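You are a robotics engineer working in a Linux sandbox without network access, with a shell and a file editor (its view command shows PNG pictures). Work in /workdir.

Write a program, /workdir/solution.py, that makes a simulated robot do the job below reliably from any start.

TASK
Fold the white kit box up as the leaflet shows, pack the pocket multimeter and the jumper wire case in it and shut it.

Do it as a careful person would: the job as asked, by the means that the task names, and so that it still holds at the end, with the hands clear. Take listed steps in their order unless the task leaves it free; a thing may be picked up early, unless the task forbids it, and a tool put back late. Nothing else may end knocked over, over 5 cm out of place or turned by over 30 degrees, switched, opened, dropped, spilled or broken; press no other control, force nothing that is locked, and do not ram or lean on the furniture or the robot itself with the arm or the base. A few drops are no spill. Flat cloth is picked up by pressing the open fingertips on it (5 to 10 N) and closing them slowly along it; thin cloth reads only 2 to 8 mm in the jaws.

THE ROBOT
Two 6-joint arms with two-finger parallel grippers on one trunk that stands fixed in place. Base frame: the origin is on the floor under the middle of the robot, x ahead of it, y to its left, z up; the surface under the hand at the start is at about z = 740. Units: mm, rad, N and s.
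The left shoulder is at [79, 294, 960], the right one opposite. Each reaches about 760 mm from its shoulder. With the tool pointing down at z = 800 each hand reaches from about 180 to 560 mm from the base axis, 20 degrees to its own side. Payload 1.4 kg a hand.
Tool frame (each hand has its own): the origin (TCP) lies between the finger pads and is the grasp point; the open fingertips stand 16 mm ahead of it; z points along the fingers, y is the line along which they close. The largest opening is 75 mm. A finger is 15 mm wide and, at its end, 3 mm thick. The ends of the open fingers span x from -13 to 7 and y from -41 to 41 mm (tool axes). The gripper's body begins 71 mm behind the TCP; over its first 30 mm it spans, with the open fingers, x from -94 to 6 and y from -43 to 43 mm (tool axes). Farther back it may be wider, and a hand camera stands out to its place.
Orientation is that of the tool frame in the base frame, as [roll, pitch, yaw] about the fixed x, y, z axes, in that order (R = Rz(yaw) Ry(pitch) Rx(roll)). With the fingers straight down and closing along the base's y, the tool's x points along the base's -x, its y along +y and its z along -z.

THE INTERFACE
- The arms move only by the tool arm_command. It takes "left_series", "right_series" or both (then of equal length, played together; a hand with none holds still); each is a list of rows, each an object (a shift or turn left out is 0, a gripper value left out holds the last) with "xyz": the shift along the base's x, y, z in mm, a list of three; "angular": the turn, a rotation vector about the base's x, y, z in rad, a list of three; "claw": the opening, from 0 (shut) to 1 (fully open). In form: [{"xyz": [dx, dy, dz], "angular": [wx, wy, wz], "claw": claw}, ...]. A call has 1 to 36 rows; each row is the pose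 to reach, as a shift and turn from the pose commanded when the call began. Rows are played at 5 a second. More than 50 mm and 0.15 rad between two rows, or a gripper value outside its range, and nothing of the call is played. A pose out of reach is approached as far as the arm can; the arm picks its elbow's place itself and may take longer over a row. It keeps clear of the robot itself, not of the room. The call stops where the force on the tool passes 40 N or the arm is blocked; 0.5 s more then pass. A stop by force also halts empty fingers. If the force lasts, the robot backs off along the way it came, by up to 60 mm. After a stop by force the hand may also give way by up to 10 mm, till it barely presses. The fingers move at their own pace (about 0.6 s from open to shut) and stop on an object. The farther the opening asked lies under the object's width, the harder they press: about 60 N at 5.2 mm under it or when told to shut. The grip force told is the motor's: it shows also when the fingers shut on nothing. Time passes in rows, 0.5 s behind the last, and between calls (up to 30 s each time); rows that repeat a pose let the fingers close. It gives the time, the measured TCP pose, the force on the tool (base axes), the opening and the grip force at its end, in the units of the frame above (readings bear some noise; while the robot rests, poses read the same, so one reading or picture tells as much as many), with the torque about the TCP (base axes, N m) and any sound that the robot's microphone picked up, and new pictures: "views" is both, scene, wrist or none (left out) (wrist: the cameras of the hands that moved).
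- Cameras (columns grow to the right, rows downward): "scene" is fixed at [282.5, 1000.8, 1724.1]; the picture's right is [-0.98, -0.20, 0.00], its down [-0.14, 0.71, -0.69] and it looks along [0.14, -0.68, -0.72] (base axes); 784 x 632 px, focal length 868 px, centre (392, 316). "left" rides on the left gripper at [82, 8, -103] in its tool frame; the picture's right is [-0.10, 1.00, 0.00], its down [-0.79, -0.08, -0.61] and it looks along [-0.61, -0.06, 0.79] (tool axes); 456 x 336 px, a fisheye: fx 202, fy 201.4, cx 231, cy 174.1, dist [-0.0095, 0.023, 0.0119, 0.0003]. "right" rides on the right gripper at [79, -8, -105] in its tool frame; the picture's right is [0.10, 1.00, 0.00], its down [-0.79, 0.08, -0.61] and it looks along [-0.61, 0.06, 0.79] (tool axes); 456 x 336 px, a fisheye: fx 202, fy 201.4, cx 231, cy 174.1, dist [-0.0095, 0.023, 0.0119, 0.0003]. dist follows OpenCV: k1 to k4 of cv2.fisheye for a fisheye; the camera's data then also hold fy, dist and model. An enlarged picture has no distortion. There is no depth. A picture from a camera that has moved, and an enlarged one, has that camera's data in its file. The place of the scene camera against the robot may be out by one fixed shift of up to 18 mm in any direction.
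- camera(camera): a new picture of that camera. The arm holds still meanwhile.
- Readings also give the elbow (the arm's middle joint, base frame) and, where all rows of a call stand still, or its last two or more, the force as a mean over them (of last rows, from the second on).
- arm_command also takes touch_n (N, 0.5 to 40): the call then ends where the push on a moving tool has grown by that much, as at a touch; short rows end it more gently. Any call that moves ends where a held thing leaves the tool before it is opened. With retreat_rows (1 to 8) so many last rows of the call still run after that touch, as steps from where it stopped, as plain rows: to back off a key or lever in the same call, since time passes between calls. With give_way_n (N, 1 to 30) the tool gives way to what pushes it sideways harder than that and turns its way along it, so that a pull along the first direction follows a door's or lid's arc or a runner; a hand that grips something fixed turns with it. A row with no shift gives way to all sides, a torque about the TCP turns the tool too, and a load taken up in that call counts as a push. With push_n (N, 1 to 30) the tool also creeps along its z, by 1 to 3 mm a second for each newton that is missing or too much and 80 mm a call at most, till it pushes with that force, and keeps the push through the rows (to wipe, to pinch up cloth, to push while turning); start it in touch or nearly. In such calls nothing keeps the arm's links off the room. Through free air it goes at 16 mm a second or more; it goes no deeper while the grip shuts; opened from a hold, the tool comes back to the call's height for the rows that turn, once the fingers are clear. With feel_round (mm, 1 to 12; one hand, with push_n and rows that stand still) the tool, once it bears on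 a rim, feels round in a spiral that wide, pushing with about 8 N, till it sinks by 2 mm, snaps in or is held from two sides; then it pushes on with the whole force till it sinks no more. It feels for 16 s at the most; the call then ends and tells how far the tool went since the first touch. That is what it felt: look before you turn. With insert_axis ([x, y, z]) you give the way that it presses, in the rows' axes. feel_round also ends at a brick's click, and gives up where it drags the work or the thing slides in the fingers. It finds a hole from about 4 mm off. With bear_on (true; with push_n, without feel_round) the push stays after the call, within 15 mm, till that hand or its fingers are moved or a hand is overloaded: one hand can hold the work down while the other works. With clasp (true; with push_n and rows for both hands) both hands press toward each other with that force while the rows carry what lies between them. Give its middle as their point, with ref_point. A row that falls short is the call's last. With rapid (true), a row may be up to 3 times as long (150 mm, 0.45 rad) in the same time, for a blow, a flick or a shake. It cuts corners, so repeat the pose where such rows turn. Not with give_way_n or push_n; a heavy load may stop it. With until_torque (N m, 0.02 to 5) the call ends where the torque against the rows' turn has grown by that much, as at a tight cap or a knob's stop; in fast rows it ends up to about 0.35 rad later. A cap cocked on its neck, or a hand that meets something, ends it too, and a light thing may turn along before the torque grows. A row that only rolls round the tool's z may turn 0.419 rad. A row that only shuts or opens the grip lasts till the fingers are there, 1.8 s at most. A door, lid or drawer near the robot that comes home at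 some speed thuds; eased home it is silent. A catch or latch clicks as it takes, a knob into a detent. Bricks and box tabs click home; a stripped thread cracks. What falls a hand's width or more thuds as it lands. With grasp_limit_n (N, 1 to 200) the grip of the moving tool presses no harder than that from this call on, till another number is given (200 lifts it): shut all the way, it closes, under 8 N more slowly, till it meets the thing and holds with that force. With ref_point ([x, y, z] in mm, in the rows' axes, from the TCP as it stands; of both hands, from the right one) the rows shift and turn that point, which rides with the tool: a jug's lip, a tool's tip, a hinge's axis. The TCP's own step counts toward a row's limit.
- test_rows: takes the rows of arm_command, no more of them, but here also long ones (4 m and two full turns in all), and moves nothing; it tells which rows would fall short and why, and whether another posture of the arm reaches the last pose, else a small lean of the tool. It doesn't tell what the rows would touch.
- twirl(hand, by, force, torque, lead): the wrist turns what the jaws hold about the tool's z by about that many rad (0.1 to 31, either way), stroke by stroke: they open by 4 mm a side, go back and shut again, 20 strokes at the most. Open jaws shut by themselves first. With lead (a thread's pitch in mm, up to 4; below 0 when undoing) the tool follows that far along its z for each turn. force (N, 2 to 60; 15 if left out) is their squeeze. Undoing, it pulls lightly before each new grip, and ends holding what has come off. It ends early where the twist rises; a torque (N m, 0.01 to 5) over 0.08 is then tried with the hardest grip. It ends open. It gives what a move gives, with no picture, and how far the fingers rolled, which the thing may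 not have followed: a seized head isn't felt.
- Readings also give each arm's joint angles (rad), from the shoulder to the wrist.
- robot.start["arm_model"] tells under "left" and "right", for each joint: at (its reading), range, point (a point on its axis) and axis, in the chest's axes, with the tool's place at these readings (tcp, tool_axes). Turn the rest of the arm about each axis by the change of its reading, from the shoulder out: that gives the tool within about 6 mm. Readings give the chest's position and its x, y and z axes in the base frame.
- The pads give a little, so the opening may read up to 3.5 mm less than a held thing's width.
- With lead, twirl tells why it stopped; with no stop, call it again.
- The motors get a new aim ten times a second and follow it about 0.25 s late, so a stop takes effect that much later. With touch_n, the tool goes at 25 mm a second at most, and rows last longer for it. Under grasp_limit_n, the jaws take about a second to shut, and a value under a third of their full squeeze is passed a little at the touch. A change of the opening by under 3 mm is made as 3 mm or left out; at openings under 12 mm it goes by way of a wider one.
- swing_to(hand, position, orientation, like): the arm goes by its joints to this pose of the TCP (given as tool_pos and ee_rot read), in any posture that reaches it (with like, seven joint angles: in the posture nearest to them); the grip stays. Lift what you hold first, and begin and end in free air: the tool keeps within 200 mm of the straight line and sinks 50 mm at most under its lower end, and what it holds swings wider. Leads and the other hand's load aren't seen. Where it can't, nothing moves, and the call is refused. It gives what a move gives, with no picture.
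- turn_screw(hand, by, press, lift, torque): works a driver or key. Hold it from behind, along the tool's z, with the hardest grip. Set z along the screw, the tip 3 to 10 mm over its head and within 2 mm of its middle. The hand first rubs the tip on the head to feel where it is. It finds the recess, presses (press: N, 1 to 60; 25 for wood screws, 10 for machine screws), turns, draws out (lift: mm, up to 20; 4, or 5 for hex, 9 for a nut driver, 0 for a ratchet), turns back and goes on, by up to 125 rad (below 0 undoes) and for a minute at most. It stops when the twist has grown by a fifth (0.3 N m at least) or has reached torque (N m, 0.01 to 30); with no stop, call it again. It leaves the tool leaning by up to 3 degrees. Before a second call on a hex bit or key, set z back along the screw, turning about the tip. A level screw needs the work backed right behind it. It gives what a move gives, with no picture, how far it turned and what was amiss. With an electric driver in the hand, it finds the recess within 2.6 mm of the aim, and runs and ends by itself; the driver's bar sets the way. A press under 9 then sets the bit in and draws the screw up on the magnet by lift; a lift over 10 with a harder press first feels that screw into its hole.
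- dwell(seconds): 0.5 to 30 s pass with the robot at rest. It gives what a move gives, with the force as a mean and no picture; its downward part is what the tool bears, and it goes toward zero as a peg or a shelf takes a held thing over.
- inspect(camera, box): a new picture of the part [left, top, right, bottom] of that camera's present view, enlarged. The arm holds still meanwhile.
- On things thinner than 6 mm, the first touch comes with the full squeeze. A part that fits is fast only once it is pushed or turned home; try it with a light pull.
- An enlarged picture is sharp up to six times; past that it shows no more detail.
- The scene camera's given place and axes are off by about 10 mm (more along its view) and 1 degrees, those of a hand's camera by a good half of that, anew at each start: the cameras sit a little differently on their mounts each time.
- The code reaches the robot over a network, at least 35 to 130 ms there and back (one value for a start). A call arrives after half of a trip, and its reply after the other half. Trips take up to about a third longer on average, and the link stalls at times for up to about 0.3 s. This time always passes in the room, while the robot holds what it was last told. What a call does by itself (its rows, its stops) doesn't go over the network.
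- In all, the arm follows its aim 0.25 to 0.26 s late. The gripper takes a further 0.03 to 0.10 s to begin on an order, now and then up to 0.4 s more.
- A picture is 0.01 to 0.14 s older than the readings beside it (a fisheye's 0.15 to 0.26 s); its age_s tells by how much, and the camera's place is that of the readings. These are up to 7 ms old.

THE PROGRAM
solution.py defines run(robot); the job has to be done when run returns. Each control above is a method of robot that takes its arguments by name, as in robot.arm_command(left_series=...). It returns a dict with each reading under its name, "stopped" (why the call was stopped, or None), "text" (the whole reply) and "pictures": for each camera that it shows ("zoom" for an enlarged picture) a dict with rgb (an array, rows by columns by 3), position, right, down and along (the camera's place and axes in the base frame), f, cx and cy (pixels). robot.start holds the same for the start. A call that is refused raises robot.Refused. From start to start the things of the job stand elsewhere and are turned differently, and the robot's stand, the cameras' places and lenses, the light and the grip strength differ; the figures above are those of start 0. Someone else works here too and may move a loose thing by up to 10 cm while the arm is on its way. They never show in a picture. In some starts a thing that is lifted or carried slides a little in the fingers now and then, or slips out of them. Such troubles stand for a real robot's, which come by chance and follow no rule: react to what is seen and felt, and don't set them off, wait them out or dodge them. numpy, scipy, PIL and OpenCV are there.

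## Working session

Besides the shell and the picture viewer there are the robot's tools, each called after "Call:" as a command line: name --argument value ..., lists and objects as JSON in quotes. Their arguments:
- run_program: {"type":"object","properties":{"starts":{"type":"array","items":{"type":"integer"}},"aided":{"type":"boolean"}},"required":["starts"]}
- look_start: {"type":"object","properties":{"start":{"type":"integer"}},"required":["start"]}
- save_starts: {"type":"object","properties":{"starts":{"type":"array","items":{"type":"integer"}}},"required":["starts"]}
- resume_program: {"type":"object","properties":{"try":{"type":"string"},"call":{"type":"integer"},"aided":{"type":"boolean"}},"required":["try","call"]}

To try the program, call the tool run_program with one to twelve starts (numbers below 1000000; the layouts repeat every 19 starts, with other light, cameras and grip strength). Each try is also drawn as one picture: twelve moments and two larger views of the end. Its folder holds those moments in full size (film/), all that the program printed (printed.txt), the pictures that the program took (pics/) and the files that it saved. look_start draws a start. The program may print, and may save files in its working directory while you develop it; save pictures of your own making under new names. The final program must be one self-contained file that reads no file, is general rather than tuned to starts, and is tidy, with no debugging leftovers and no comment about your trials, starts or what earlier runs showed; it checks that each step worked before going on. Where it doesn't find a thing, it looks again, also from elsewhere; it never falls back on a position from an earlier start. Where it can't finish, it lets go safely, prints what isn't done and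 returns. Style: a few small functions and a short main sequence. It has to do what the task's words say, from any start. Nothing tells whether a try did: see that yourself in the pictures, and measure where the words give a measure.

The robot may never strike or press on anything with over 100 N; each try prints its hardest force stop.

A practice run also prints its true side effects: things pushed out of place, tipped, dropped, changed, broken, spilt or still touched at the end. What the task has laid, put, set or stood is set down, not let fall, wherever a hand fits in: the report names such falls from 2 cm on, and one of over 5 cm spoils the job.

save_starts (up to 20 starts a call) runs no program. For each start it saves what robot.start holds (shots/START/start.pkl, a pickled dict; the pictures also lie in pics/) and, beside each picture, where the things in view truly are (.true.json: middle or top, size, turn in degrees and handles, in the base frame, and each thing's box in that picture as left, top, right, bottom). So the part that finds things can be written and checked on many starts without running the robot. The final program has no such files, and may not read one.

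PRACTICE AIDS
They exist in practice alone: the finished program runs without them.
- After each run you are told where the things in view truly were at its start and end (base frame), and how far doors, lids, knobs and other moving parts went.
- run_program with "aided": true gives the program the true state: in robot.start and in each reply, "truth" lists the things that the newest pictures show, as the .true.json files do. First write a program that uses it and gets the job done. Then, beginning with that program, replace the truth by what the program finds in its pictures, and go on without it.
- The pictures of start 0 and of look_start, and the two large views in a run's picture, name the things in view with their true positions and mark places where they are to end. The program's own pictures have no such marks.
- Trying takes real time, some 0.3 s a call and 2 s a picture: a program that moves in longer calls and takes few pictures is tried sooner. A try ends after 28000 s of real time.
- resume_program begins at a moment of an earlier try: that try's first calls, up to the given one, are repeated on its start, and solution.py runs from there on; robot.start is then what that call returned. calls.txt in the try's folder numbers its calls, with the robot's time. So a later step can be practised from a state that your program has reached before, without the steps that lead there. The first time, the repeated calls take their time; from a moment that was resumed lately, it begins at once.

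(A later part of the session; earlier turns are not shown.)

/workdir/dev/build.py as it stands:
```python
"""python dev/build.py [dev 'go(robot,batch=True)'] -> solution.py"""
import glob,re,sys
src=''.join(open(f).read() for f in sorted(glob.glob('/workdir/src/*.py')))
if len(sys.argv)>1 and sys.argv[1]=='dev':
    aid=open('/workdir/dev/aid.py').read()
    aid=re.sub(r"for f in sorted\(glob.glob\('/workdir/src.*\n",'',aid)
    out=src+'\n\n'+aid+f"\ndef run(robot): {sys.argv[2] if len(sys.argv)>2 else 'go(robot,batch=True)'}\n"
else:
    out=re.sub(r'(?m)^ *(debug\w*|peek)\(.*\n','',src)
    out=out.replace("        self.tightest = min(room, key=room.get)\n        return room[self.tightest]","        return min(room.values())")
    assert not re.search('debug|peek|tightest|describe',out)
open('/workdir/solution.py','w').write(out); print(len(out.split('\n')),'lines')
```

```bash
cd /workdir; grep -n "upright\|under\|over\|STOP\|travel\|pinched\|rocked\|pressed\| out \|horn" runs/103_start58/log.txt | cut -c1-190; tail -22 runs/103_start58/log.txt | cut -c1-170 | grep look
```

```text
4: [859.4] rocked l [ -5.5 312.1 11.2][ -5.3 263.1 -2.1] e[ 1.1 -1.7 -6.5][-1.1 -0.2 0.2] w50.8 F[ 1 8 23] t[0 0 0 0 0 0] | d-2,1,-0.3 wt=81 lfp=26
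6: [882.0] rocked l [ -6. 308. 15.7][ -5.9 267.1 -1.9] e[ 0.5 -0.9 -7.6][-0. -0.4 -0. ] w44.5 F[ 0 7 20] t[0 0 0 0 0 0] | d-2,1,-0.3 wt=81 lfp=44
8: [907.0] rocked l [ -5.7 307.4 12.4][ -5.6 277.1 -1.4] e[ 0.7 3.5 -9.1][ 1.2 -0.4 0.1] w33.3 F[ 1 8 18] t[0 0 0 0 0 0] | d-2,1,-0.3 wt=81 lfp=51
11: [928.4]  pinched l [ -4.8 282.3 24.5][ -4.8 280.1 24.8] e[-4.5 -2.3 -1.4][-0.8 1.1 -0.4] w2.2 F[0 2 1] t 
12: [935.0] upright l [ -5.1 66.5 220.2][ -5.1 64.3 219.9] e[-4.8 5.7 -4. ][ 1.3 1.2 -0.2] w2.2 F[ 1 1 -7] t | d-1,2,-0.1 wt=81 bw=88 l=7 lfp=4
19: [994.0] rocked l [118.3 207.2 6.9][ 71.4 207.2 -5.1] e[ -4.3 -0.8 -10.1][-0.5 2. -0.1] w48.4 F[ 4 0 24] t[ 0 1 -1 1 0 0] | d-1,0,0.1 wt=81 bw=0 l=-0 rlw=25
21: [1019.1] rocked l [117. 206.4 9.9][ 84.5 206.3 -4.2] e[ 2.2 -1.5 -11.6][-1.3 -0.1 -0.2] w35.4 F[ 4 1 15] t[0 0 0 0 0 0] | d-1,0,0.1 wt=81 bw=0 l=-0 rlw=37
23: [1045.0] rocked l [115.3 206.5 9.1][ 83.8 206.2 -4.4] e[ 1. -1.5 -12. ][-1.4 0.1 0. ] w34.3 F[ 3 0 18] t[0 0 0 0 0 0] | d-1,0,0.1 wt=81 bw=0 l=-0 rlw=46
26: [1065.7]  pinched l [ 91.9 208.8 26.2][ 89.4 208.7 26.5] e[-3.3 1.3 -7.8][0.2 0.8 0.1] w2.5 F[ 4 0 -2] t 
40: [1168.1] rocked l [-76.7 208. -1. ][-125.2 208.2 13.2] e[-1.2 0. -5. ][-0.6 0. -0. ] w50.5 F[-6 -1 21] t[0 0 0 0 0 0] | d-1,1,-0.0 wt=81 bw=0 llw=26
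42: [1192.3] rocked l [-92.6 206.5 -0.3][-124.6 206.7 14.6] e[-9.7 -1.5 -7.5][-0.4 1.6 -0.2] w35.3 F[-2 0 20] t[0 0 0 0 0 0] | d-1,1,-0.0 wt=81 bw=0 llw=38
44: [1215.8] rocked l [-92. 207.4 -0.5][-123. 207.5 13.9] e[-8.6 -0.8 -8. ][ 0.1 1.6 -0.2] w34.2 F[-2 0 20] t[0 0 0 0 0 0] | d-1,1,-0.1 wt=81 bw=0 llw=46
47: [1243.4]  pinched l [-94.1 210.4 32. ][-91.4 210.4 32.3] e[ 1.4 0.7 -0.9][ 0.2 -0.1 0.1] w2.7 F[-3 1 -1] t 
84: [1429.6] horn r [ -8.9 -68.1 40.8][ -8.9 -68.1 40.8] e[-2.3 -2.3 -6.2][-1. 0.5 -0.1] w0.0 F[0 0 1] t[0 0 0 0 0 0] | d-1,1,-0.0 wt=80
86: [1438.5] under l [ -7.2 280.2 -0.1][ -7.2 280.2 -0.1] e[-0.6 3.5 -4.1][ 0.4 0.2 -0.1] w0.0 F[1 2 2] t[0 0 0 0 0 0] | d-1,2,0.2 wt=80 iw=98 bw=10 l=-0
87: [1450.8] over l [ -7. -15.9 98.8][ -7. -15.9 98.8] e[-0.5 -0.5 9.4][-0.6 -0. 0.1] w0.0 F[0 2 4] t | d-1,1,0.3 wt=80 iw=99 bw=90 l=61
89: [1454.8] pressed l [ -6.2 -22. 82.3][ -6.2 -22. 82.3] e[0.3 1.7 9. ][-0.5 0.3 0.2] w0.0 F[-2 4 7] t | d-1,1,0.1 wt=80 iw=99 bw=90 l=70 lfp=103
90: [1456.2] pressed l [ -5.6 -23.6 73.7][ -5.6 -23.6 73.7] e[1. 0. 0.4][-0.4 0.3 -0.1] w0.0 F[0 1 5] t | d-1,1,0.1 wt=80 iw=99 bw=90 l=74 lfp=110
91: [1457.7] pressed l [ -5.9 -23. 62.8][ -5.9 -23. 62.8] e[ 0.7 0.3 -10.3][ 0.6 -0.1 -0.2] w0.0 F[1 0 3] t | d-1,1,0.1 wt=80 iw=99 bw=88 l=83 lfp=114
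92: [1459.1] pressed l [ -6.2 -21.9 56.5][ -6.2 -21.9 56.5] e[ 0.3 1.2 -16.5][ 1.6 -0.1 -0.1] w0.0 F[1 0 7] t | d-1,1,0.1 wt=80 iw=99 bw=87 l=87 lfp=115
93: [1463.8] out l [ -7.3 -28. 42.8][ -7.3 -28. 42.8] e[-0.8 -2. -8.6][ 0.3 -0. -0.5] w0.0 F[1 1 3] t | d-2,-5,-0.3 wt=80 iw=99 bw=88 l=95 lfp=85
 plan look z[0.01,0.26,-0.97]x[-0.03,-0.97,-0.26] 25.0 strain
 plan look z[0.01,0.5,-0.87]x[-0.03,-0.87,-0.5] 25.0 strain
 look 63 209/217s1 382,59,-1.7 rs=92 ls=92 rfe=90 lfe=88 rbe=88 lbe=88 fw=89 wt=78 iw=100 bw=11 l=-1 rlw=102 llw=104 lfp=78 | d-1,1,-0.0 wt=80
 look 64 199/240s2 382,58,-2.0 rs=90 ls=92 rfe=90 lfe=88 rbe=89 lbe=88 fw=90 wt=75 iw=102 bw=11 l=-1 rlw=102 llw=104 lfp=78 | d-1,2,0.2 wt=80 iw=98
 plan look z[-0.0,-0.0,-1.0]x[0.03,1.0,-0.0] 22.0 joints
 plan look z[-0.0,-0.0,-1.0]x[0.04,1.0,-0.0] 25.0 strain
```

View /workdir/runs/103_start58/film.png

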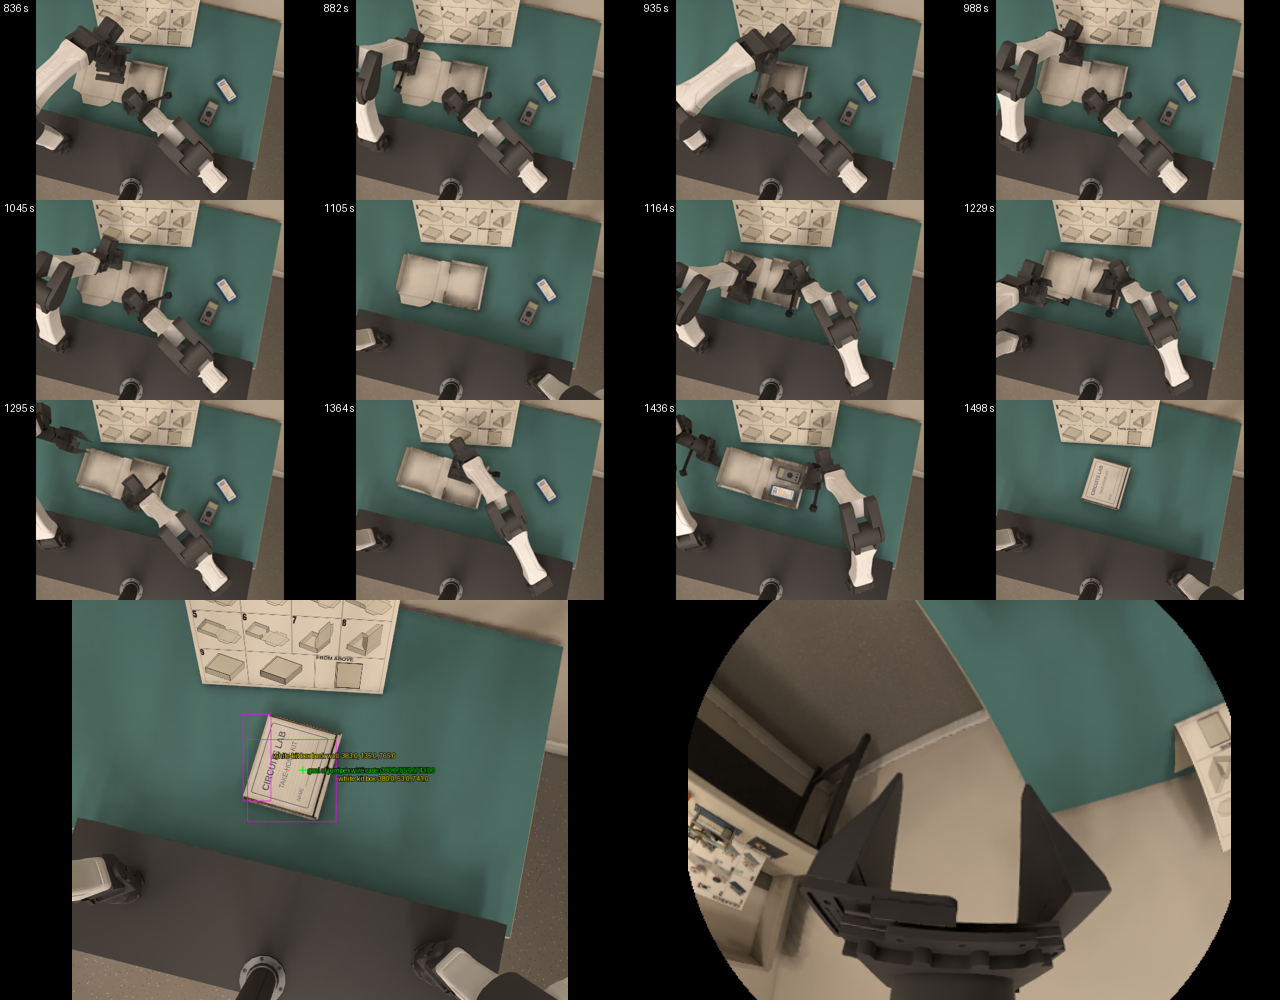

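```bash
cd /workdir; cp -r src dev/src_103; python dev/build.py dev 'go(robot,batch=True)'
```

```text
2286 lines
```

Call:
run_program --starts '[57,39,59,60,61,63,64,67,71,74,56,50]' --aided true

```text
start 57: the program ran to its end; ended at 1472 s after 745 calls; force stops 2, the hardest at 40 N; side effects: none; picture: runs/104_start57/film.png
truly, at the start (base frame, mm): white kit box middle [355.0, 145.0, 741.0], turned 22.0 degrees; pocket multimeter middle [308.0, -149.0, 751.0], turned 38.0 degrees; white kit box inside top [354.0, 147.0, 743.0], turned 22.0 degrees; jumper wire case middle [461.0, -93.0, 749.0], turned -78.0 degrees; white kit box back wall middle [315.0, 243.0, 741.0], turned to -0.0 degrees (shut 90.0, open 0.0); white kit box right side middle [466.0, 191.0, 741.0], turned to 0.0 degrees (shut 90.0, open 0.0); white kit box right back ear middle [426.0, 288.0, 741.0], turned to 0.0 degrees (shut 90.0, open 0.0); white kit box left side middle [244.0, 100.0, 741.0], turned to 0.0 degrees (shut 90.0, open 0.0); white kit box left back ear middle [204.0, 197.0, 741.0], turned to 0.0 degrees (shut 90.0, open 0.0); white kit box front wall middle [395.0, 48.0, 741.0], turned to -0.0 degrees (shut 90.0, open 0.0); white kit box lid middle [277.0, 335.0, 741.0], turned to -0.0 degrees (shut 90.0, open 0.0); white kit box wall top middle [405.0, 23.0, 741.0], turned to -0.0 degrees (shut 90.0, open 0.0); white kit box right lid wing middle [377.0, 380.0, 741.0], turned to 0.0 degrees (shut 90.0, open 0.0); white kit box right front ear middle [507.0, 92.0, 741.0], turned to -0.0 degrees (shut 90.0, open 0.0); white kit box left lid wing middle [174.0, 296.0, 741.0], turned to 0.0 degrees (shut 90.0, open 0.0); white kit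 box left front ear middle [284.0, 0.0, 741.0], turned to -0.0 degrees (shut 90.0, open 0.0)
truly, at the end (base frame, mm): white kit box middle [388.0, 51.0, 741.0], turned -2.0 degrees; white kit box back wall middle [392.0, 133.0, 765.0], turned to 87.5 degrees (shut 90.0, open 0.0)
truly, parts that move: white kit box back wall turns from 90 (shut) to 0 (open) degrees: -0 at the start, -0.7 to 90.5 on the way, 87.5 at the end; white kit box right side turns from 90 (shut) to 0 (open) degrees: 0 at the start, 0 to 149.9 on the way, 89.6 at the end; white kit box right back ear turns from 90 (shut) to 0 (open) degrees: 0 at the start, -34.2 to 149.4 on the way, 89.4 at the end; white kit box left side turns from 90 (shut) to 0 (open) degrees: 0 at the start, 0 to 151 on the way, 89.6 at the end; white kit box left back ear turns from 90 (shut) to 0 (open) degrees: 0 at the start, -38.1 to 148.9 on the way, 89.4 at the end; white kit box front wall turns from 90 (shut) to 0 (open) degrees: -0 at the start, -0.3 to 90.6 on the way, 89.4 at the end; white kit box lid turns from 90 (shut) to 0 (open) degrees: -0 at the start, -6 to 94.9 on the way, 94.5 at the end; white kit box wall top turns from 90 (shut) to 0 (open) degrees: -0 at the start, -0 to 84.8 on the way, 83.5 at the end
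The box is folded up, packed and shut.

start 39: the program ran to its end; ended at 1422 s after 688 calls; force stops 0; side effects: none; picture: runs/104_start39/film.png
truly, at the start (base frame, mm): white kit box middle [266.0, 37.0, 741.0], turned -2.0 degrees; pocket multimeter middle [323.0, -246.0, 751.0], turned -104.0 degrees; white kit box inside top [266.0, 39.0, 743.0], turned -2.0 degrees; jumper wire case middle [484.0, -216.0, 749.0], turned -145.0 degrees; white kit box right side middle [386.0, 33.0, 741.0], turned to 0.0 degrees (shut 90.0, open 0.0); white kit box back wall middle [270.0, 143.0, 741.0], turned to -0.0 degrees (shut 90.0, open 0.0); white kit box right back ear middle [390.0, 137.0, 741.0], turned to 0.0 degrees (shut 90.0, open 0.0); white kit box right lid wing middle [384.0, 241.0, 741.0], turned to 0.0 degrees (shut 90.0, open 0.0); white kit box lid middle [274.0, 242.0, 741.0], turned to 0.0 degrees (shut 90.0, open 0.0); white kit box front wall middle [262.0, -68.0, 741.0], turned to -0.0 degrees (shut 90.0, open 0.0); white kit box right front ear middle [381.0, -75.0, 741.0], turned to -0.0 degrees (shut 90.0, open 0.0); white kit box inner wall middle [260.0, -121.0, 741.0], turned to 0.0 degrees (shut 90.0, open 0.0); white kit box left side middle [146.0, 42.0, 741.0], turned to 0.0 degrees (shut 90.0, open 0.0); white kit box left back ear middle [150.0, 147.0, 741.0], turned to 0.0 degrees (shut 90.0, open 0.0); white kit box wall top middle [261.0, -95.0, 741.0], turned to -0.0 degrees (shut 90.0, open 0.0); white kit box left lid wing middle [164.0, 250.0, 741.0], turned to 0.0 degrees (shut 90.0, open 0.0)
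truly, at the end (base frame, mm): white kit box middle [379.0, 46.0, 741.0], turned -3.0 degrees; white kit box inside top [379.0, 48.0, 743.0], turned -3.0 degrees; white kit box back wall middle [383.0, 129.0, 765.0], turned to 87.5 degrees (shut 90.0, open 0.0)
truly, parts that move: white kit box right side turns from 90 (shut) to 0 (open) degrees: 0 at the start, 0 to 149.6 on the way, 89.6 at the end; white kit box back wall turns from 90 (shut) to 0 (open) degrees: -0 at the start, -0.5 to 90.5 on the way, 87.5 at the end; white kit box right back ear turns from 90 (shut) to 0 (open) degrees: 0 at the start, -32.9 to 149.1 on the way, 89.4 at the end; white kit box right lid wing turns from 90 (shut) to 0 (open) degrees: 0 at the start, 0 to 172 on the way, 98.6 at the end; white kit box lid turns from 90 (shut) to 0 (open) degrees: 0 at the start, -5.2 to 94.8 on the way, 94.8 at the end; white kit box front wall turns from 90 (shut) to 0 (open) degrees: -0 at the start, -0.3 to 90.7 on the way, 89.5 at the end; white kit box right front ear turns from 90 (shut) to 0 (open) degrees: -0 at the start, -32.3 to 148.6 on the way, 89.6 at the end; white kit box inner wall turns from 90 (shut) to 0 (open) degrees: 0 at the start, 0 to 133.5 on the way, 100.2 at the end
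The box is folded up, packed and shut.

start 59: the program ran to its end; ended at 1466 s after 750 calls; force stops 3, the hardest at 40 N; side effects: none; picture: runs/104_start59/film.png
truly, at the start (base frame, mm): white kit box middle [298.0, 143.0, 741.0], turned 2.0 degrees; pocket multimeter middle [252.0, -182.0, 751.0], turned -140.0 degrees; white kit box inside top [298.0, 145.0, 743.0], turned 2.0 degrees; jumper wire case middle [410.0, -170.0, 749.0], turned -52.0 degrees; white kit box right side middle [418.0, 148.0, 741.0], turned to 0.0 degrees (shut 90.0, open 0.0); white kit box inner wall middle [304.0, -15.0, 741.0], turned to 0.0 degrees (shut 90.0, open 0.0); white kit box back wall middle [294.0, 248.0, 741.0], turned to -0.0 degrees (shut 90.0, open 0.0); white kit box right back ear middle [414.0, 253.0, 741.0], turned to 0.0 degrees (shut 90.0, open 0.0); white kit box wall top middle [303.0, 11.0, 741.0], turned to -0.0 degrees (shut 90.0, open 0.0); white kit box front wall middle [302.0, 38.0, 741.0], turned to -0.0 degrees (shut 90.0, open 0.0); white kit box right front ear middle [422.0, 41.0, 741.0], turned to -0.0 degrees (shut 90.0, open 0.0); white kit box left side middle [178.0, 138.0, 741.0], turned to 0.0 degrees (shut 90.0, open 0.0); white kit box lid middle [290.0, 348.0, 741.0], turned to 0.0 degrees (shut 90.0, open 0.0); white kit box left front ear middle [182.0, 31.0, 741.0], turned to -0.0 degrees (shut 90.0, open 0.0); white kit box right lid wing middle [400.0, 356.0, 741.0], turned to 0.0 degrees (shut 90.0, open 0.0); white kit box left back ear middle [174.0, 243.0, 741.0], turned to 0.0 degrees (shut 90.0, open 0.0)
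truly, at the end (base frame, mm): white kit box middle [385.0, 47.0, 741.0], turned -5.0 degrees; white kit box back wall middle [391.0, 130.0, 765.0], turned to 87.5 degrees (shut 90.0, open 0.0)
truly, parts that move: white kit box right side turns from 90 (shut) to 0 (open) degrees: 0 at the start, 0 to 150.7 on the way, 89.6 at the end; white kit box inner wall turns from 90 (shut) to 0 (open) degrees: 0 at the start, 0 to 133.2 on the way, 96.1 at the end; white kit box back wall turns from 90 (shut) to 0 (open) degrees: -0 at the start, -0.5 to 90.5 on the way, 87.5 at the end; white kit box right back ear turns from 90 (shut) to 0 (open) degrees: 0 at the start, -36.9 to 149.3 on the way, 89.4 at the end; white kit box wall top turns from 90 (shut) to 0 (open) degrees: -0 at the start, -0.2 to 84.4 on the way, 83 at the end; white kit box front wall turns from 90 (shut) to 0 (open) degrees: -0 at the start, -0.7 to 90.7 on the way, 89.4 at the end; white kit box right front ear turns from 90 (shut) to 0 (open) degrees: -0 at the start, -36.4 to 148.9 on the way, 89.6 at the end; white kit box left side turns from 90 (shut) to 0 (open) degrees: 0 at the start, 0 to 149.3 on the way, 89.6 at the end
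Trying again, as the pocket multimeter has to be taken another way.
The box is folded up, packed and shut.

start 60: the program ran to its end; ended at 1404 s after 645 calls; force stops 2, the hardest at 40 N; side effects: none; picture: runs/104_start60/film.png
truly, at the start (base frame, mm): white kit box middle [498.0, 268.0, 741.0], turned -15.0 degrees; pocket multimeter middle [415.0, -128.0, 751.0], turned -148.0 degrees; white kit box inside top [499.0, 270.0, 743.0], turned -15.0 degrees; jumper wire case middle [549.0, -12.0, 749.0], turned 157.0 degrees; white kit box left front ear middle [355.0, 195.0, 741.0], turned to -0.0 degrees (shut 90.0, open 0.0); white kit box left side middle [382.0, 299.0, 741.0], turned to 0.0 degrees (shut 90.0, open 0.0); white kit box front wall middle [471.0, 166.0, 741.0], turned to -0.0 degrees (shut 90.0, open 0.0); white kit box left back ear middle [409.0, 400.0, 741.0], turned to 0.0 degrees (shut 90.0, open 0.0); white kit box wall top middle [465.0, 140.0, 741.0], turned to -0.0 degrees (shut 90.0, open 0.0); white kit box inner wall middle [458.0, 115.0, 741.0], turned to 0.0 degrees (shut 90.0, open 0.0); white kit box back wall middle [525.0, 370.0, 741.0], turned to -0.0 degrees (shut 90.0, open 0.0); white kit box left lid wing middle [445.0, 498.0, 741.0], turned to 0.0 degrees (shut 90.0, open 0.0); white kit box right front ear middle [587.0, 134.0, 741.0], turned to -0.0 degrees (shut 90.0, open 0.0); white kit box right side middle [614.0, 238.0, 741.0], turned to 0.0 degrees (shut 90.0, open 0.0); white kit box lid middle [550.0, 467.0, 741.0], turned to 0.0 degrees (shut 90.0, open 0.0); white kit box right back ear middle [641.0, 339.0, 741.0], turned to 0.0 degrees (shut 90.0, open 0.0)
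truly, at the end (base frame, mm): white kit box middle [369.0, 56.0, 741.0], turned -6.0 degrees; pocket multimeter middle [475.0, -227.0, 751.0], turned 179.0 degrees; white kit box inside top [369.0, 57.0, 743.0], turned -6.0 degrees; jumper wire case middle [349.0, -219.0, 749.0], turned 47.0 degrees; white kit box lid flap middle [399.0, 340.0, 768.0], turned to 75.7 degrees (shut 90.0, open 0.0); white kit box left lid wing middle [281.0, 274.0, 747.0], turned to 0.3 degrees (shut 90.0, open 0.0); white kit box lid middle [391.0, 260.0, 747.0], turned to -1.7 degrees (shut 90.0, open 0.0); white kit box right lid wing middle [500.0, 251.0, 747.0], turned to 0.2 degrees (shut 90.0, open 0.0); white kit box left back ear middle [308.0, 142.0, 765.0], turned to 88.3 degrees (shut 90.0, open 0.0); white kit box back wall middle [380.0, 160.0, 743.0], turned to 3.5 degrees (shut 90.0, open 0.0)
truly, parts that move: white kit box left front ear turns from 90 (shut) to 0 (open) degrees: -0 at the start, -36.6 to 149.6 on the way, 89.6 at the end; white kit box left side turns from 90 (shut) to 0 (open) degrees: 0 at the start, 0 to 150.7 on the way, 89.7 at the end; white kit box front wall turns from 90 (shut) to 0 (open) degrees: -0 at the start, -6.6 to 90.8 on the way, 89.5 at the end; white kit box left back ear turns from 90 (shut) to 0 (open) degrees: 0 at the start, -37.1 to 150 on the way, 88.3 at the end; white kit box wall top turns from 90 (shut) to 0 (open) degrees: -0 at the start, -2.9 to 82.9 on the way, 80.6 at the end; white kit box inner wall turns from 90 (shut) to 0 (open) degrees: 0 at the start, 0 to 138.7 on the way, 98.4 at the end; white kit box back wall turns from 90 (shut) to 0 (open) degrees: -0 at the start, -0.5 to 88.5 on the way, 3.5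 at the end; white kit box left lid wing turns from 90 (shut) to 0 (open) degrees: 0 at the start, 0 to 0.3 on the way, 0.3 at the end
Trying again, as the jaws missed the pocket multimeter.
Trying again, as the jaws missed the pocket multimeter.
Trying again, as the jaws missed the pocket multimeter.
Trying again, as the jaws missed the pocket multimeter.
Trying again, as the jaws missed the pocket multimeter.
Trying again, as the jaws missed the pocket multimeter.
Trying again, as the pocket multimeter has to be taken another way.
Trying again, as the pocket multimeter has to be taken another way.
Trying again, as the pocket multimeter has to be taken another way.
Trying again, as the jaws missed the pocket multimeter.
Trying again, as the jaws missed the pocket multimeter.
Stopped, as the right lid wing is not in its place. Not done: folding the box up, packing it, shutting it

start 61: the program ran to its end; ended at 1688 s after 860 calls; force stops 0; side effects: none; picture: runs/104_start61/film.png
truly, at the start (base frame, mm): white kit box middle [493.0, 102.0, 741.0], turned 22.0 degrees; pocket multimeter middle [454.0, -315.0, 751.0], turned 154.0 degrees; white kit box inside top [492.0, 103.0, 743.0], turned 22.0 degrees; jumper wire case middle [720.0, -138.0, 749.0], turned 144.0 degrees; white kit box lid flap middle [381.0, 381.0, 741.0], turned to 0.0 degrees (shut 90.0, open 0.0); white kit box left lid wing middle [313.0, 255.0, 741.0], turned to 0.0 degrees (shut 90.0, open 0.0); white kit box lid middle [417.0, 292.0, 741.0], turned to 0.0 degrees (shut 90.0, open 0.0); white kit box right lid wing middle [518.0, 336.0, 741.0], turned to 0.0 degrees (shut 90.0, open 0.0); white kit box left back ear middle [342.0, 155.0, 741.0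], turned to 0.0 degrees (shut 90.0, open 0.0); white kit box back wall middle [454.0, 200.0, 741.0], turned to -0.0 degrees (shut 90.0, open 0.0); white kit box right back ear middle [565.0, 243.0, 741.0], turned to 0.0 degrees (shut 90.0, open 0.0)
truly, at the end (base frame, mm): white kit box middle [381.0, 32.0, 741.0], turned -3.0 degrees; pocket multimeter middle [477.0, -268.0, 751.0], turned -176.0 degrees; white kit box inside top [381.0, 33.0, 743.0], turned -3.0 degrees; jumper wire case middle [380.0, -262.0, 749.0], turned 179.0 degrees
truly, parts that move: white kit box lid flap turns from 90 (shut) to 0 (open) degrees: 0 at the start, 0 to 128.5 on the way, 85.1 at the end; white kit box left lid wing turns from 90 (shut) to 0 (open) degrees: 0 at the start, 0 to 172 on the way, 102.3 at the end; white kit box lid turns from 90 (shut) to 0 (open) degrees: 0 at the start, -4.2 to 94.7 on the way, 94.6 at the end; white kit box right lid wing turns from 90 (shut) to 0 (open) degrees: 0 at the start, 0 to 172 on the way, 87.8 at the end; white kit box left back ear turns from 90 (shut) to 0 (open) degrees: 0 at the start, -28.7 to 149.6 on the way, 89.4 at the end; white kit box back wall turns from 90 (shut) to 0 (open) degrees: -0 at the start, -1.1 to 91.1 on the way, 87.5 at the end; white kit box right back ear turns from 90 (shut) to 0 (open) degrees: 0 at the start, -74.9 to 149.4 on the way, 89.4 at the end; white kit box left side turns from 90 (shut) to 0 (open) degrees: 0 at the start, 0 to 148.5 on the way, 90.1 at the end
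Trying again, as the card does not lie flat in the jaws.
Trying again, as the card does not lie flat in the jaws.
Trying again, as the jumper wire case has to be taken another way.
Trying again, as the flap does not slide in.
Trying again, as the flap does not slide in.
The box is folded up, packed and shut.

start 63: the program ran to its end; ended at 1473 s after 742 calls; force stops 0; side effects: none; picture: runs/104_start63/film.png
truly, at the start (base frame, mm): white kit box middle [284.0, 235.0, 741.0], turned 7.0 degrees; pocket multimeter middle [552.0, -140.0, 751.0], turned 7.0 degrees; white kit box inside top [284.0, 236.0, 743.0], turned 7.0 degrees; jumper wire case middle [320.0, -125.0, 749.0], turned -85.0 degrees; white kit box front wall middle [297.0, 130.0, 741.0], turned to -0.0 degrees (shut 90.0, open 0.0); white kit box wall top middle [300.0, 103.0, 741.0], turned to -0.0 degrees (shut 90.0, open 0.0); white kit box inner wall middle [303.0, 77.0, 741.0], turned to 0.0 degrees (shut 90.0, open 0.0); white kit box right front ear middle [416.0, 142.0, 741.0], turned to -0.0 degrees (shut 90.0, open 0.0); white kit box left front ear middle [178.0, 114.0, 741.0], turned to -0.0 degrees (shut 90.0, open 0.0); white kit box right side middle [403.0, 249.0, 741.0], turned to 0.0 degrees (shut 90.0, open 0.0); white kit box left side middle [165.0, 220.0, 741.0], turned to 0.0 degrees (shut 90.0, open 0.0); white kit box back wall middle [271.0, 339.0, 741.0], turned to -0.0 degrees (shut 90.0, open 0.0); white kit box right back ear middle [390.0, 353.0, 741.0], turned to 0.0 degrees (shut 90.0, open 0.0); white kit box left back ear middle [152.0, 324.0, 741.0], turned to 0.0 degrees (shut 90.0, open 0.0); white kit box lid middle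 [259.0, 438.0, 741.0], turned to 0.0 degrees (shut 90.0, open 0.0); white kit box right lid wing middle [368.0, 455.0, 741.0], turned to 0.0 degrees (shut 90.0, open 0.0)
truly, at the end (base frame, mm): white kit box back wall middle [394.0, 133.0, 765.0], turned to 87.5 degrees (shut 90.0, open 0.0)
truly, parts that move: white kit box front wall turns from 90 (shut) to 0 (open) degrees: -0 at the start, -0.3 to 90.6 on the way, 89.5 at the end; white kit box wall top turns from 90 (shut) to 0 (open) degrees: -0 at the start, -1.4 to 80.9 on the way, 79.4 at the end; white kit box inner wall turns from 90 (shut) to 0 (open) degrees: 0 at the start, 0 to 135.6 on the way, 99.6 at the end; white kit box right front ear turns from 90 (shut) to 0 (open) degrees: -0 at the start, -28.9 to 148.3 on the way, 89.6 at the end; white kit box left front ear turns from 90 (shut) to 0 (open) degrees: -0 at the start, -27.9 to 149.2 on the way, 89.6 at the end; white kit box right side turns from 90 (shut) to 0 (open) degrees: 0 at the start, 0 to 148.6 on the way, 89.7 at the end; white kit box left side turns from 90 (shut) to 0 (open) degrees: 0 at the start, 0 to 148.3 on the way, 89.7 at the end; white kit box back wall turns from 90 (shut) to 0 (open) degrees: -0 at the start, -0.8 to 90.5 on the way, 87.5 at the end
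The box is folded up, packed and shut.

start 64: the program ran to its end; ended at 1407 s after 689 calls; force stops 0; side effects: none; picture: runs/104_start64/film.png
truly, at the start (base frame, mm): white kit box middle [277.0, 149.0, 741.0], turned 8.0 degrees; pocket multimeter middle [248.0, -201.0, 751.0], turned -151.0 degrees; white kit box inside top [276.0, 151.0, 743.0], turned 8.0 degrees; jumper wire case middle [556.0, -142.0, 749.0], turned 11.0 degrees; white kit box front wall middle [292.0, 45.0, 741.0], turned to -0.0 degrees (shut 90.0, open 0.0); white kit box right side middle [396.0, 167.0, 741.0], turned to 0.0 degrees (shut 90.0, open 0.0); white kit box back wall middle [262.0, 254.0, 741.0], turned to -0.0 degrees (shut 90.0, open 0.0); white kit box wall top middle [296.0, 19.0, 741.0], turned to -0.0 degrees (shut 90.0, open 0.0); white kit box left side middle [158.0, 132.0, 741.0], turned to 0.0 degrees (shut 90.0, open 0.0); white kit box right front ear middle [411.0, 60.0, 741.0], turned to -0.0 degrees (shut 90.0, open 0.0); white kit box inner wall middle [299.0, -7.0, 741.0], turned to 0.0 degrees (shut 90.0, open 0.0); white kit box right back ear middle [380.0, 270.0, 741.0], turned to 0.0 degrees (shut 90.0, open 0.0); white kit box left front ear middle [173.0, 26.0, 741.0], turned to -0.0 degrees (shut 90.0, open 0.0); white kit box left back ear middle [143.0, 236.0, 741.0], turned to 0.0 degrees (shut 90.0, open 0.0); white kit box lid middle [247.0, 353.0, 741.0], turned to 0.0 degrees (shut 90.0, open 0.0); white kit box right lid wing middle [356.0, 371.0, 741.0], turned to 0.0 degrees (shut 90.0, open 0.0)
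truly, at the end (base frame, mm): white kit box inside top [374.0, 48.0, 743.0], turned -3.0 degrees; white kit box back wall middle [379.0, 129.0, 765.0], turned to 87.5 degrees (shut 90.0, open 0.0)
truly, parts that move: white kit box front wall turns from 90 (shut) to 0 (open) degrees: -0 at the start, -2.8 to 90.7 on the way, 89.5 at the end; white kit box right side turns from 90 (shut) to 0 (open) degrees: 0 at the start, 0 to 149.1 on the way, 89.6 at the end; white kit box back wall turns from 90 (shut) to 0 (open) degrees: -0 at the start, -0.5 to 90.5 on the way, 87.5 at the end; white kit box wall top turns from 90 (shut) to 0 (open) degrees: -0 at the start, -1.7 to 80.3 on the way, 78.8 at the end; white kit box left side turns from 90 (shut) to 0 (open) degrees: 0 at the start, 0 to 159.5 on the way, 91.2 at the end; white kit box right front ear turns from 90 (shut) to 0 (open) degrees: -0 at the start, -30.6 to 148.7 on the way, 89.6 at the end; white kit box inner wall turns from 90 (shut) to 0 (open) degrees: 0 at the start, 0 to 132.6 on the way, 100.2 at the end; white kit box right back ear turns from 90 (shut) to 0 (open) degrees: 0 at the start, -31.1 to 149.4 on the way, 89.4 at the end
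Trying again, as the jumper wire case has to be taken another way.
The box is folded up, packed and shut.

start 67: the program ran to its end; ended at 1566 s after 761 calls; force stops 0; side effects: none; picture: runs/104_start67/film.png
truly, at the start (base frame, mm): white kit box middle [316.0, 71.0, 741.0], turned 11.0 degrees; pocket multimeter middle [384.0, -183.0, 751.0], turned -14.0 degrees; white kit box inside top [316.0, 72.0, 743.0], turned 11.0 degrees; jumper wire case middle [508.0, -180.0, 749.0], turned -176.0 degrees; white kit box back wall middle [296.0, 174.0, 741.0], turned to -0.0 degrees (shut 90.0, open 0.0); white kit box inner wall middle [346.0, -85.0, 741.0], turned to 0.0 degrees (shut 90.0, open 0.0); white kit box right side middle [434.0, 93.0, 741.0], turned to 0.0 degrees (shut 90.0, open 0.0); white kit box right back ear middle [414.0, 196.0, 741.0], turned to 0.0 degrees (shut 90.0, open 0.0); white kit box left side middle [198.0, 48.0, 741.0], turned to 0.0 degrees (shut 90.0, open 0.0); white kit box left back ear middle [179.0, 151.0, 741.0], turned to 0.0 degrees (shut 90.0, open 0.0); white kit box wall top middle [341.0, -59.0, 741.0], turned to -0.0 degrees (shut 90.0, open 0.0); white kit box front wall middle [336.0, -33.0, 741.0], turned to -0.0 degrees (shut 90.0, open 0.0); white kit box lid middle [277.0, 272.0, 741.0], turned to 0.0 degrees (shut 90.0, open 0.0); white kit box right front ear middle [455.0, -12.0, 741.0], turned to -0.0 degrees (shut 90.0, open 0.0); white kit box left front ear middle [219.0, -58.0, 741.0], turned to -0.0 degrees (shut 90.0, open 0.0); white kit box right lid wing middle [385.0, 296.0, 741.0], turned to 0.0 degrees (shut 90.0, open 0.0)
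truly, at the end (base frame, mm): white kit box middle [384.0, 47.0, 741.0], turned -3.0 degrees; white kit box inside top [384.0, 48.0, 743.0], turned -3.0 degrees
truly, parts that move: white kit box back wall turns from 90 (shut) to 0 (open) degrees: -0 at the start, -0.4 to 90.5 on the way, 87.5 at the end; white kit box inner wall turns from 90 (shut) to 0 (open) degrees: 0 at the start, -0.1 to 123.8 on the way, 99.8 at the end; white kit box right side turns from 90 (shut) to 0 (open) degrees: 0 at the start, 0 to 148.6 on the way, 89.8 at the end; white kit box right back ear turns from 90 (shut) to 0 (open) degrees: 0 at the start, -29.4 to 149.4 on the way, 89.4 at the end; white kit box left side turns from 90 (shut) to 0 (open) degrees: 0 at the start, 0 to 146.8 on the way, 89.6 at the end; white kit box left back ear turns from 90 (shut) to 0 (open) degrees: 0 at the start, -24.7 to 148.8 on the way, 89.4 at the end; white kit box wall top turns from 90 (shut) to 0 (open) degrees: -0 at the start, -0 to 80.6 on the way, 79.2 at the end; white kit box front wall turns from 90 (shut) to 0 (open) degrees: -0 at the start, -0.3 to 90.7 on the way, 89.5 at the end
Trying again, as the jaws missed the pocket multimeter.
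The box is folded up, packed and shut.

start 71: the program ran to its end; ended at 1617 s after 796 calls; force stops 0; side effects: none; picture: runs/104_start71/film.png
truly, at the start (base frame, mm): white kit box middle [322.0, 163.0, 741.0], turned 22.0 degrees; pocket multimeter middle [340.0, -173.0, 751.0], turned 18.0 degrees; white kit box inside top [322.0, 165.0, 743.0], turned 22.0 degrees; jumper wire case middle [517.0, -74.0, 749.0], turned -178.0 degrees; white kit box right side middle [433.0, 209.0, 741.0], turned to 0.0 degrees (shut 90.0, open 0.0); white kit box back wall middle [282.0, 261.0, 741.0], turned to -0.0 degrees (shut 90.0, open 0.0); white kit box right back ear middle [393.0, 306.0, 741.0], turned to 0.0 degrees (shut 90.0, open 0.0); white kit box front wall middle [363.0, 66.0, 741.0], turned to -0.0 degrees (shut 90.0, open 0.0); white kit box right front ear middle [474.0, 110.0, 741.0], turned to -0.0 degrees (shut 90.0, open 0.0); white kit box wall top middle [373.0, 41.0, 741.0], turned to -0.0 degrees (shut 90.0, open 0.0); white kit box left side middle [211.0, 117.0, 741.0], turned to 0.0 degrees (shut 90.0, open 0.0); white kit box left back ear middle [172.0, 214.0, 741.0], turned to 0.0 degrees (shut 90.0, open 0.0); white kit box inner wall middle [383.0, 17.0, 741.0], turned to 0.0 degrees (shut 90.0, open 0.0); white kit box lid middle [244.0, 353.0, 741.0], turned to 0.0 degrees (shut 90.0, open 0.0); white kit box left front ear middle [253.0, 18.0, 741.0], turned to -0.0 degrees (shut 90.0, open 0.0); leaflet middle [614.0, 230.0, 873.0], turned -97.0 degrees
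truly, at the end (base frame, mm): white kit box inside top [369.0, 45.0, 743.0], turned -3.0 degrees; leaflet middle [615.0, 230.0, 873.0], turned -97.0 degrees; white kit box back wall middle [373.0, 125.0, 765.0], turned to 87.5 degrees (shut 90.0, open 0.0)
truly, parts that move: white kit box right side turns from 90 (shut) to 0 (open) degrees: 0 at the start, 0 to 158.3 on the way, 89.6 at the end; white kit box back wall turns from 90 (shut) to 0 (open) degrees: -0 at the start, -0.6 to 90.5 on the way, 87.5 at the end; white kit box right back ear turns from 90 (shut) to 0 (open) degrees: 0 at the start, -69.8 to 149.4 on the way, 89.4 at the end; white kit box front wall turns from 90 (shut) to 0 (open) degrees: -0 at the start, -1.3 to 90.7 on the way, 89.5 at the end; white kit box right front ear turns from 90 (shut) to 0 (open) degrees: -0 at the start, -69.9 to 148.6 on the way, 89.6 at the end; white kit box wall top turns from 90 (shut) to 0 (open) degrees: -0 at the start, -1.6 to 81.4 on the way, 79.5 at the end; white kit box left side turns from 90 (shut) to 0 (open) degrees: 0 at the start, 0 to 148.9 on the way, 89.9 at the end; white kit box left back ear turns from 90 (shut) to 0 (open) degrees: 0 at the start, -30.6 to 148.6 on the way, 89.4 at the end
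Trying again, as the card does not lie flat in the jaws.
Trying again, as the card does not lie flat in the jaws.
The box is folded up, packed and shut.

start 74: the program ran to its end; ended at 1460 s after 714 calls; force stops 0; side effects: none; picture: runs/104_start74/film.png
truly, at the start (base frame, mm): white kit box middle [331.0, 142.0, 741.0], turned 9.0 degrees; pocket multimeter middle [457.0, -237.0, 751.0], turned 149.0 degrees; white kit box inside top [331.0, 144.0, 743.0], turned 9.0 degrees; jumper wire case middle [509.0, -82.0, 749.0], turned -50.0 degrees; white kit box back wall middle [315.0, 246.0, 741.0], turned to -0.0 degrees (shut 90.0, open 0.0); white kit box right side middle [450.0, 161.0, 741.0], turned to 0.0 degrees (shut 90.0, open 0.0); white kit box right back ear middle [433.0, 265.0, 741.0], turned to 0.0 degrees (shut 90.0, open 0.0); white kit box front wall middle [348.0, 38.0, 741.0], turned to -0.0 degrees (shut 90.0, open 0.0); white kit box left side middle [213.0, 123.0, 741.0], turned to 0.0 degrees (shut 90.0, open 0.0); white kit box left back ear middle [196.0, 227.0, 741.0], turned to 0.0 degrees (shut 90.0, open 0.0); white kit box wall top middle [352.0, 12.0, 741.0], turned to -0.0 degrees (shut 90.0, open 0.0); white kit box right front ear middle [467.0, 55.0, 741.0], turned to -0.0 degrees (shut 90.0, open 0.0); white kit box lid middle [299.0, 345.0, 741.0], turned to 0.0 degrees (shut 90.0, open 0.0); white kit box right lid wing middle [407.0, 366.0, 741.0], turned to 0.0 degrees (shut 90.0, open 0.0); white kit box inner wall middle [357.0, -14.0, 741.0], turned to 0.0 degrees (shut 90.0, open 0.0); white kit box left front ear middle [230.0, 17.0, 741.0], turned to -0.0 degrees (shut 90.0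, open 0.0)
truly, at the end (base frame, mm): white kit box back wall middle [386.0, 136.0, 765.0], turned to 87.5 degrees (shut 90.0, open 0.0)
truly, parts that move: white kit box back wall turns from 90 (shut) to 0 (open) degrees: -0 at the start, -0.5 to 90.5 on the way, 87.5 at the end; white kit box right side turns from 90 (shut) to 0 (open) degrees: 0 at the start, 0 to 149.6 on the way, 89.6 at the end; white kit box right back ear turns from 90 (shut) to 0 (open) degrees: 0 at the start, -33.2 to 149.3 on the way, 89.4 at the end; white kit box front wall turns from 90 (shut) to 0 (open) degrees: -0 at the start, -0.3 to 90.7 on the way, 89.5 at the end; white kit box left side turns from 90 (shut) to 0 (open) degrees: 0 at the start, 0 to 148.5 on the way, 89.6 at the end; white kit box left back ear turns from 90 (shut) to 0 (open) degrees: 0 at the start, -28.9 to 149.6 on the way, 89.4 at the end; white kit box wall top turns from 90 (shut) to 0 (open) degrees: -0 at the start, -1.7 to 81.9 on the way, 80.4 at the end; white kit box right front ear turns from 90 (shut) to 0 (open) degrees: -0 at the start, -32.7 to 149.4 on the way, 89.6 at the end
The box is folded up, packed and shut.

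start 56: the program ran to its end; ended at 1439 s after 688 calls; force stops 0; side effects: none; picture: runs/104_start56/film.png
truly, at the start (base frame, mm): white kit box middle [392.0, 61.0, 741.0], turned 28.0 degrees; pocket multimeter middle [352.0, -264.0, 751.0], turned -126.0 degrees; white kit box inside top [391.0, 62.0, 743.0], turned 28.0 degrees; jumper wire case middle [526.0, -334.0, 749.0], turned 82.0 degrees; white kit box lid flap middle [250.0, 326.0, 741.0], turned to 0.0 degrees (shut 90.0, open 0.0); white kit box right lid wing middle [391.0, 296.0, 741.0], turned to 0.0 degrees (shut 90.0, open 0.0); white kit box lid middle [295.0, 242.0, 741.0], turned to -0.0 degrees (shut 90.0, open 0.0); white kit box left lid wing middle [197.0, 193.0, 741.0], turned to 0.0 degrees (shut 90.0, open 0.0); white kit box right back ear middle [448.0, 209.0, 741.0], turned to 0.0 degrees (shut 90.0, open 0.0); white kit box back wall middle [342.0, 154.0, 741.0], turned to -0.0 degrees (shut 90.0, open 0.0); white kit box left back ear middle [237.0, 97.0, 741.0], turned to 0.0 degrees (shut 90.0, open 0.0); white kit box right side middle [498.0, 117.0, 741.0], turned to 0.0 degrees (shut 90.0, open 0.0); white kit box left side middle [285.0, 4.0, 741.0], turned to 0.0 degrees (shut 90.0, open 0.0)
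truly, at the end (base frame, mm): white kit box middle [382.0, 43.0, 741.0], turned -4.0 degrees; white kit box back wall middle [388.0, 125.0, 765.0], turned to 87.5 degrees (shut 90.0, open 0.0)
truly, parts that move: white kit box lid flap turns from 90 (shut) to 0 (open) degrees: 0 at the start, 0 to 127.5 on the way, 85.9 at the end; white kit box right lid wing turns from 90 (shut) to 0 (open) degrees: 0 at the start, 0 to 172 on the way, 102.7 at the end; white kit box lid turns from 90 (shut) to 0 (open) degrees: -0 at the start, -4.3 to 94.9 on the way, 93.8 at the end; white kit box left lid wing turns from 90 (shut) to 0 (open) degrees: 0 at the start, 0 to 172 on the way, 102.7 at the end; white kit box right back ear turns from 90 (shut) to 0 (open) degrees: 0 at the start, -75.2 to 149.2 on the way, 89.4 at the end; white kit box back wall turns from 90 (shut) to 0 (open) degrees: -0 at the start, -0.4 to 90.5 on the way, 87.5 at the end; white kit box left back ear turns from 90 (shut) to 0 (open) degrees: 0 at the start, -75.2 to 149.7 on the way, 89.5 at the end; white kit box right side turns from 90 (shut) to 0 (open) degrees: 0 at the start, 0 to 159.8 on the way, 90.6 at the end
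The box is folded up, packed and shut.

start 50: the program ran to its end; ended at 1430 s after 702 calls; force stops 0; side effects: none; picture: runs/104_start50/film.png
truly, at the start (base frame, mm): white kit box middle [396.0, 5.0, 741.0], turned -17.0 degrees; pocket multimeter middle [362.0, -304.0, 751.0], turned 4.0 degrees; white kit box inside top [396.0, 7.0, 743.0], turned -17.0 degrees; jumper wire case middle [537.0, -260.0, 749.0], turned -156.0 degrees; white kit box left side middle [281.0, 40.0, 741.0], turned to 0.0 degrees (shut 90.0, open 0.0); white kit box left front ear middle [250.0, -63.0, 741.0], turned to -0.0 degrees (shut 90.0, open 0.0); white kit box left back ear middle [312.0, 140.0, 741.0], turned to 0.0 degrees (shut 90.0, open 0.0); white kit box front wall middle [365.0, -96.0, 741.0], turned to -0.0 degrees (shut 90.0, open 0.0); white kit box back wall middle [427.0, 106.0, 741.0], turned to -0.0 degrees (shut 90.0, open 0.0); white kit box wall top middle [357.0, -121.0, 741.0], turned to -0.0 degrees (shut 90.0, open 0.0); white kit box inner wall middle [349.0, -147.0, 741.0], turned to 0.0 degrees (shut 90.0, open 0.0); white kit box left lid wing middle [352.0, 236.0, 741.0], turned to 0.0 degrees (shut 90.0, open 0.0); white kit box lid middle [456.0, 201.0, 741.0], turned to 0.0 degrees (shut 90.0, open 0.0); white kit box right side middle [511.0, -30.0, 741.0], turned to 0.0 degrees (shut 90.0, open 0.0); white kit box right front ear middle [479.0, -133.0, 741.0], turned to -0.0 degrees (shut 90.0, open 0.0); white kit box right back ear middle [541.0, 70.0, 741.0], turned to 0.0 degrees (shut 90.0, open 0.0)
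truly, at the end (base frame, mm): 
truly, parts that move: white kit box left side turns from 90 (shut) to 0 (open) degrees: 0 at the start, 0 to 158.7 on the way, 91 at the end; white kit box left front ear turns from 90 (shut) to 0 (open) degrees: -0 at the start, -71.2 to 149.4 on the way, 89.6 at the end; white kit box left back ear turns from 90 (shut) to 0 (open) degrees: 0 at the start, -71.1 to 147.9 on the way, 89.5 at the end; white kit box front wall turns from 90 (shut) to 0 (open) degrees: -0 at the start, -1.8 to 90.6 on the way, 89.5 at the end; white kit box back wall turns from 90 (shut) to 0 (open) degrees: -0 at the start, -0.6 to 90.5 on the way, 87.5 at the end; white kit box wall top turns from 90 (shut) to 0 (open) degrees: -0 at the start, -1.6 to 81.1 on the way, 79.5 at the end; white kit box inner wall turns from 90 (shut) to 0 (open) degrees: 0 at the start, 0 to 140.3 on the way, 99.5 at the end; white kit box left lid wing turns from 90 (shut) to 0 (open) degrees: 0 at the start, 0 to 172 on the way, 102.5 at the end
Trying again, as the card does not lie flat in the jaws.
Trying again, as the card does not lie flat in the jaws.
Trying again, as the card does not lie flat in the jaws.
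The box is folded up, packed and shut.
```

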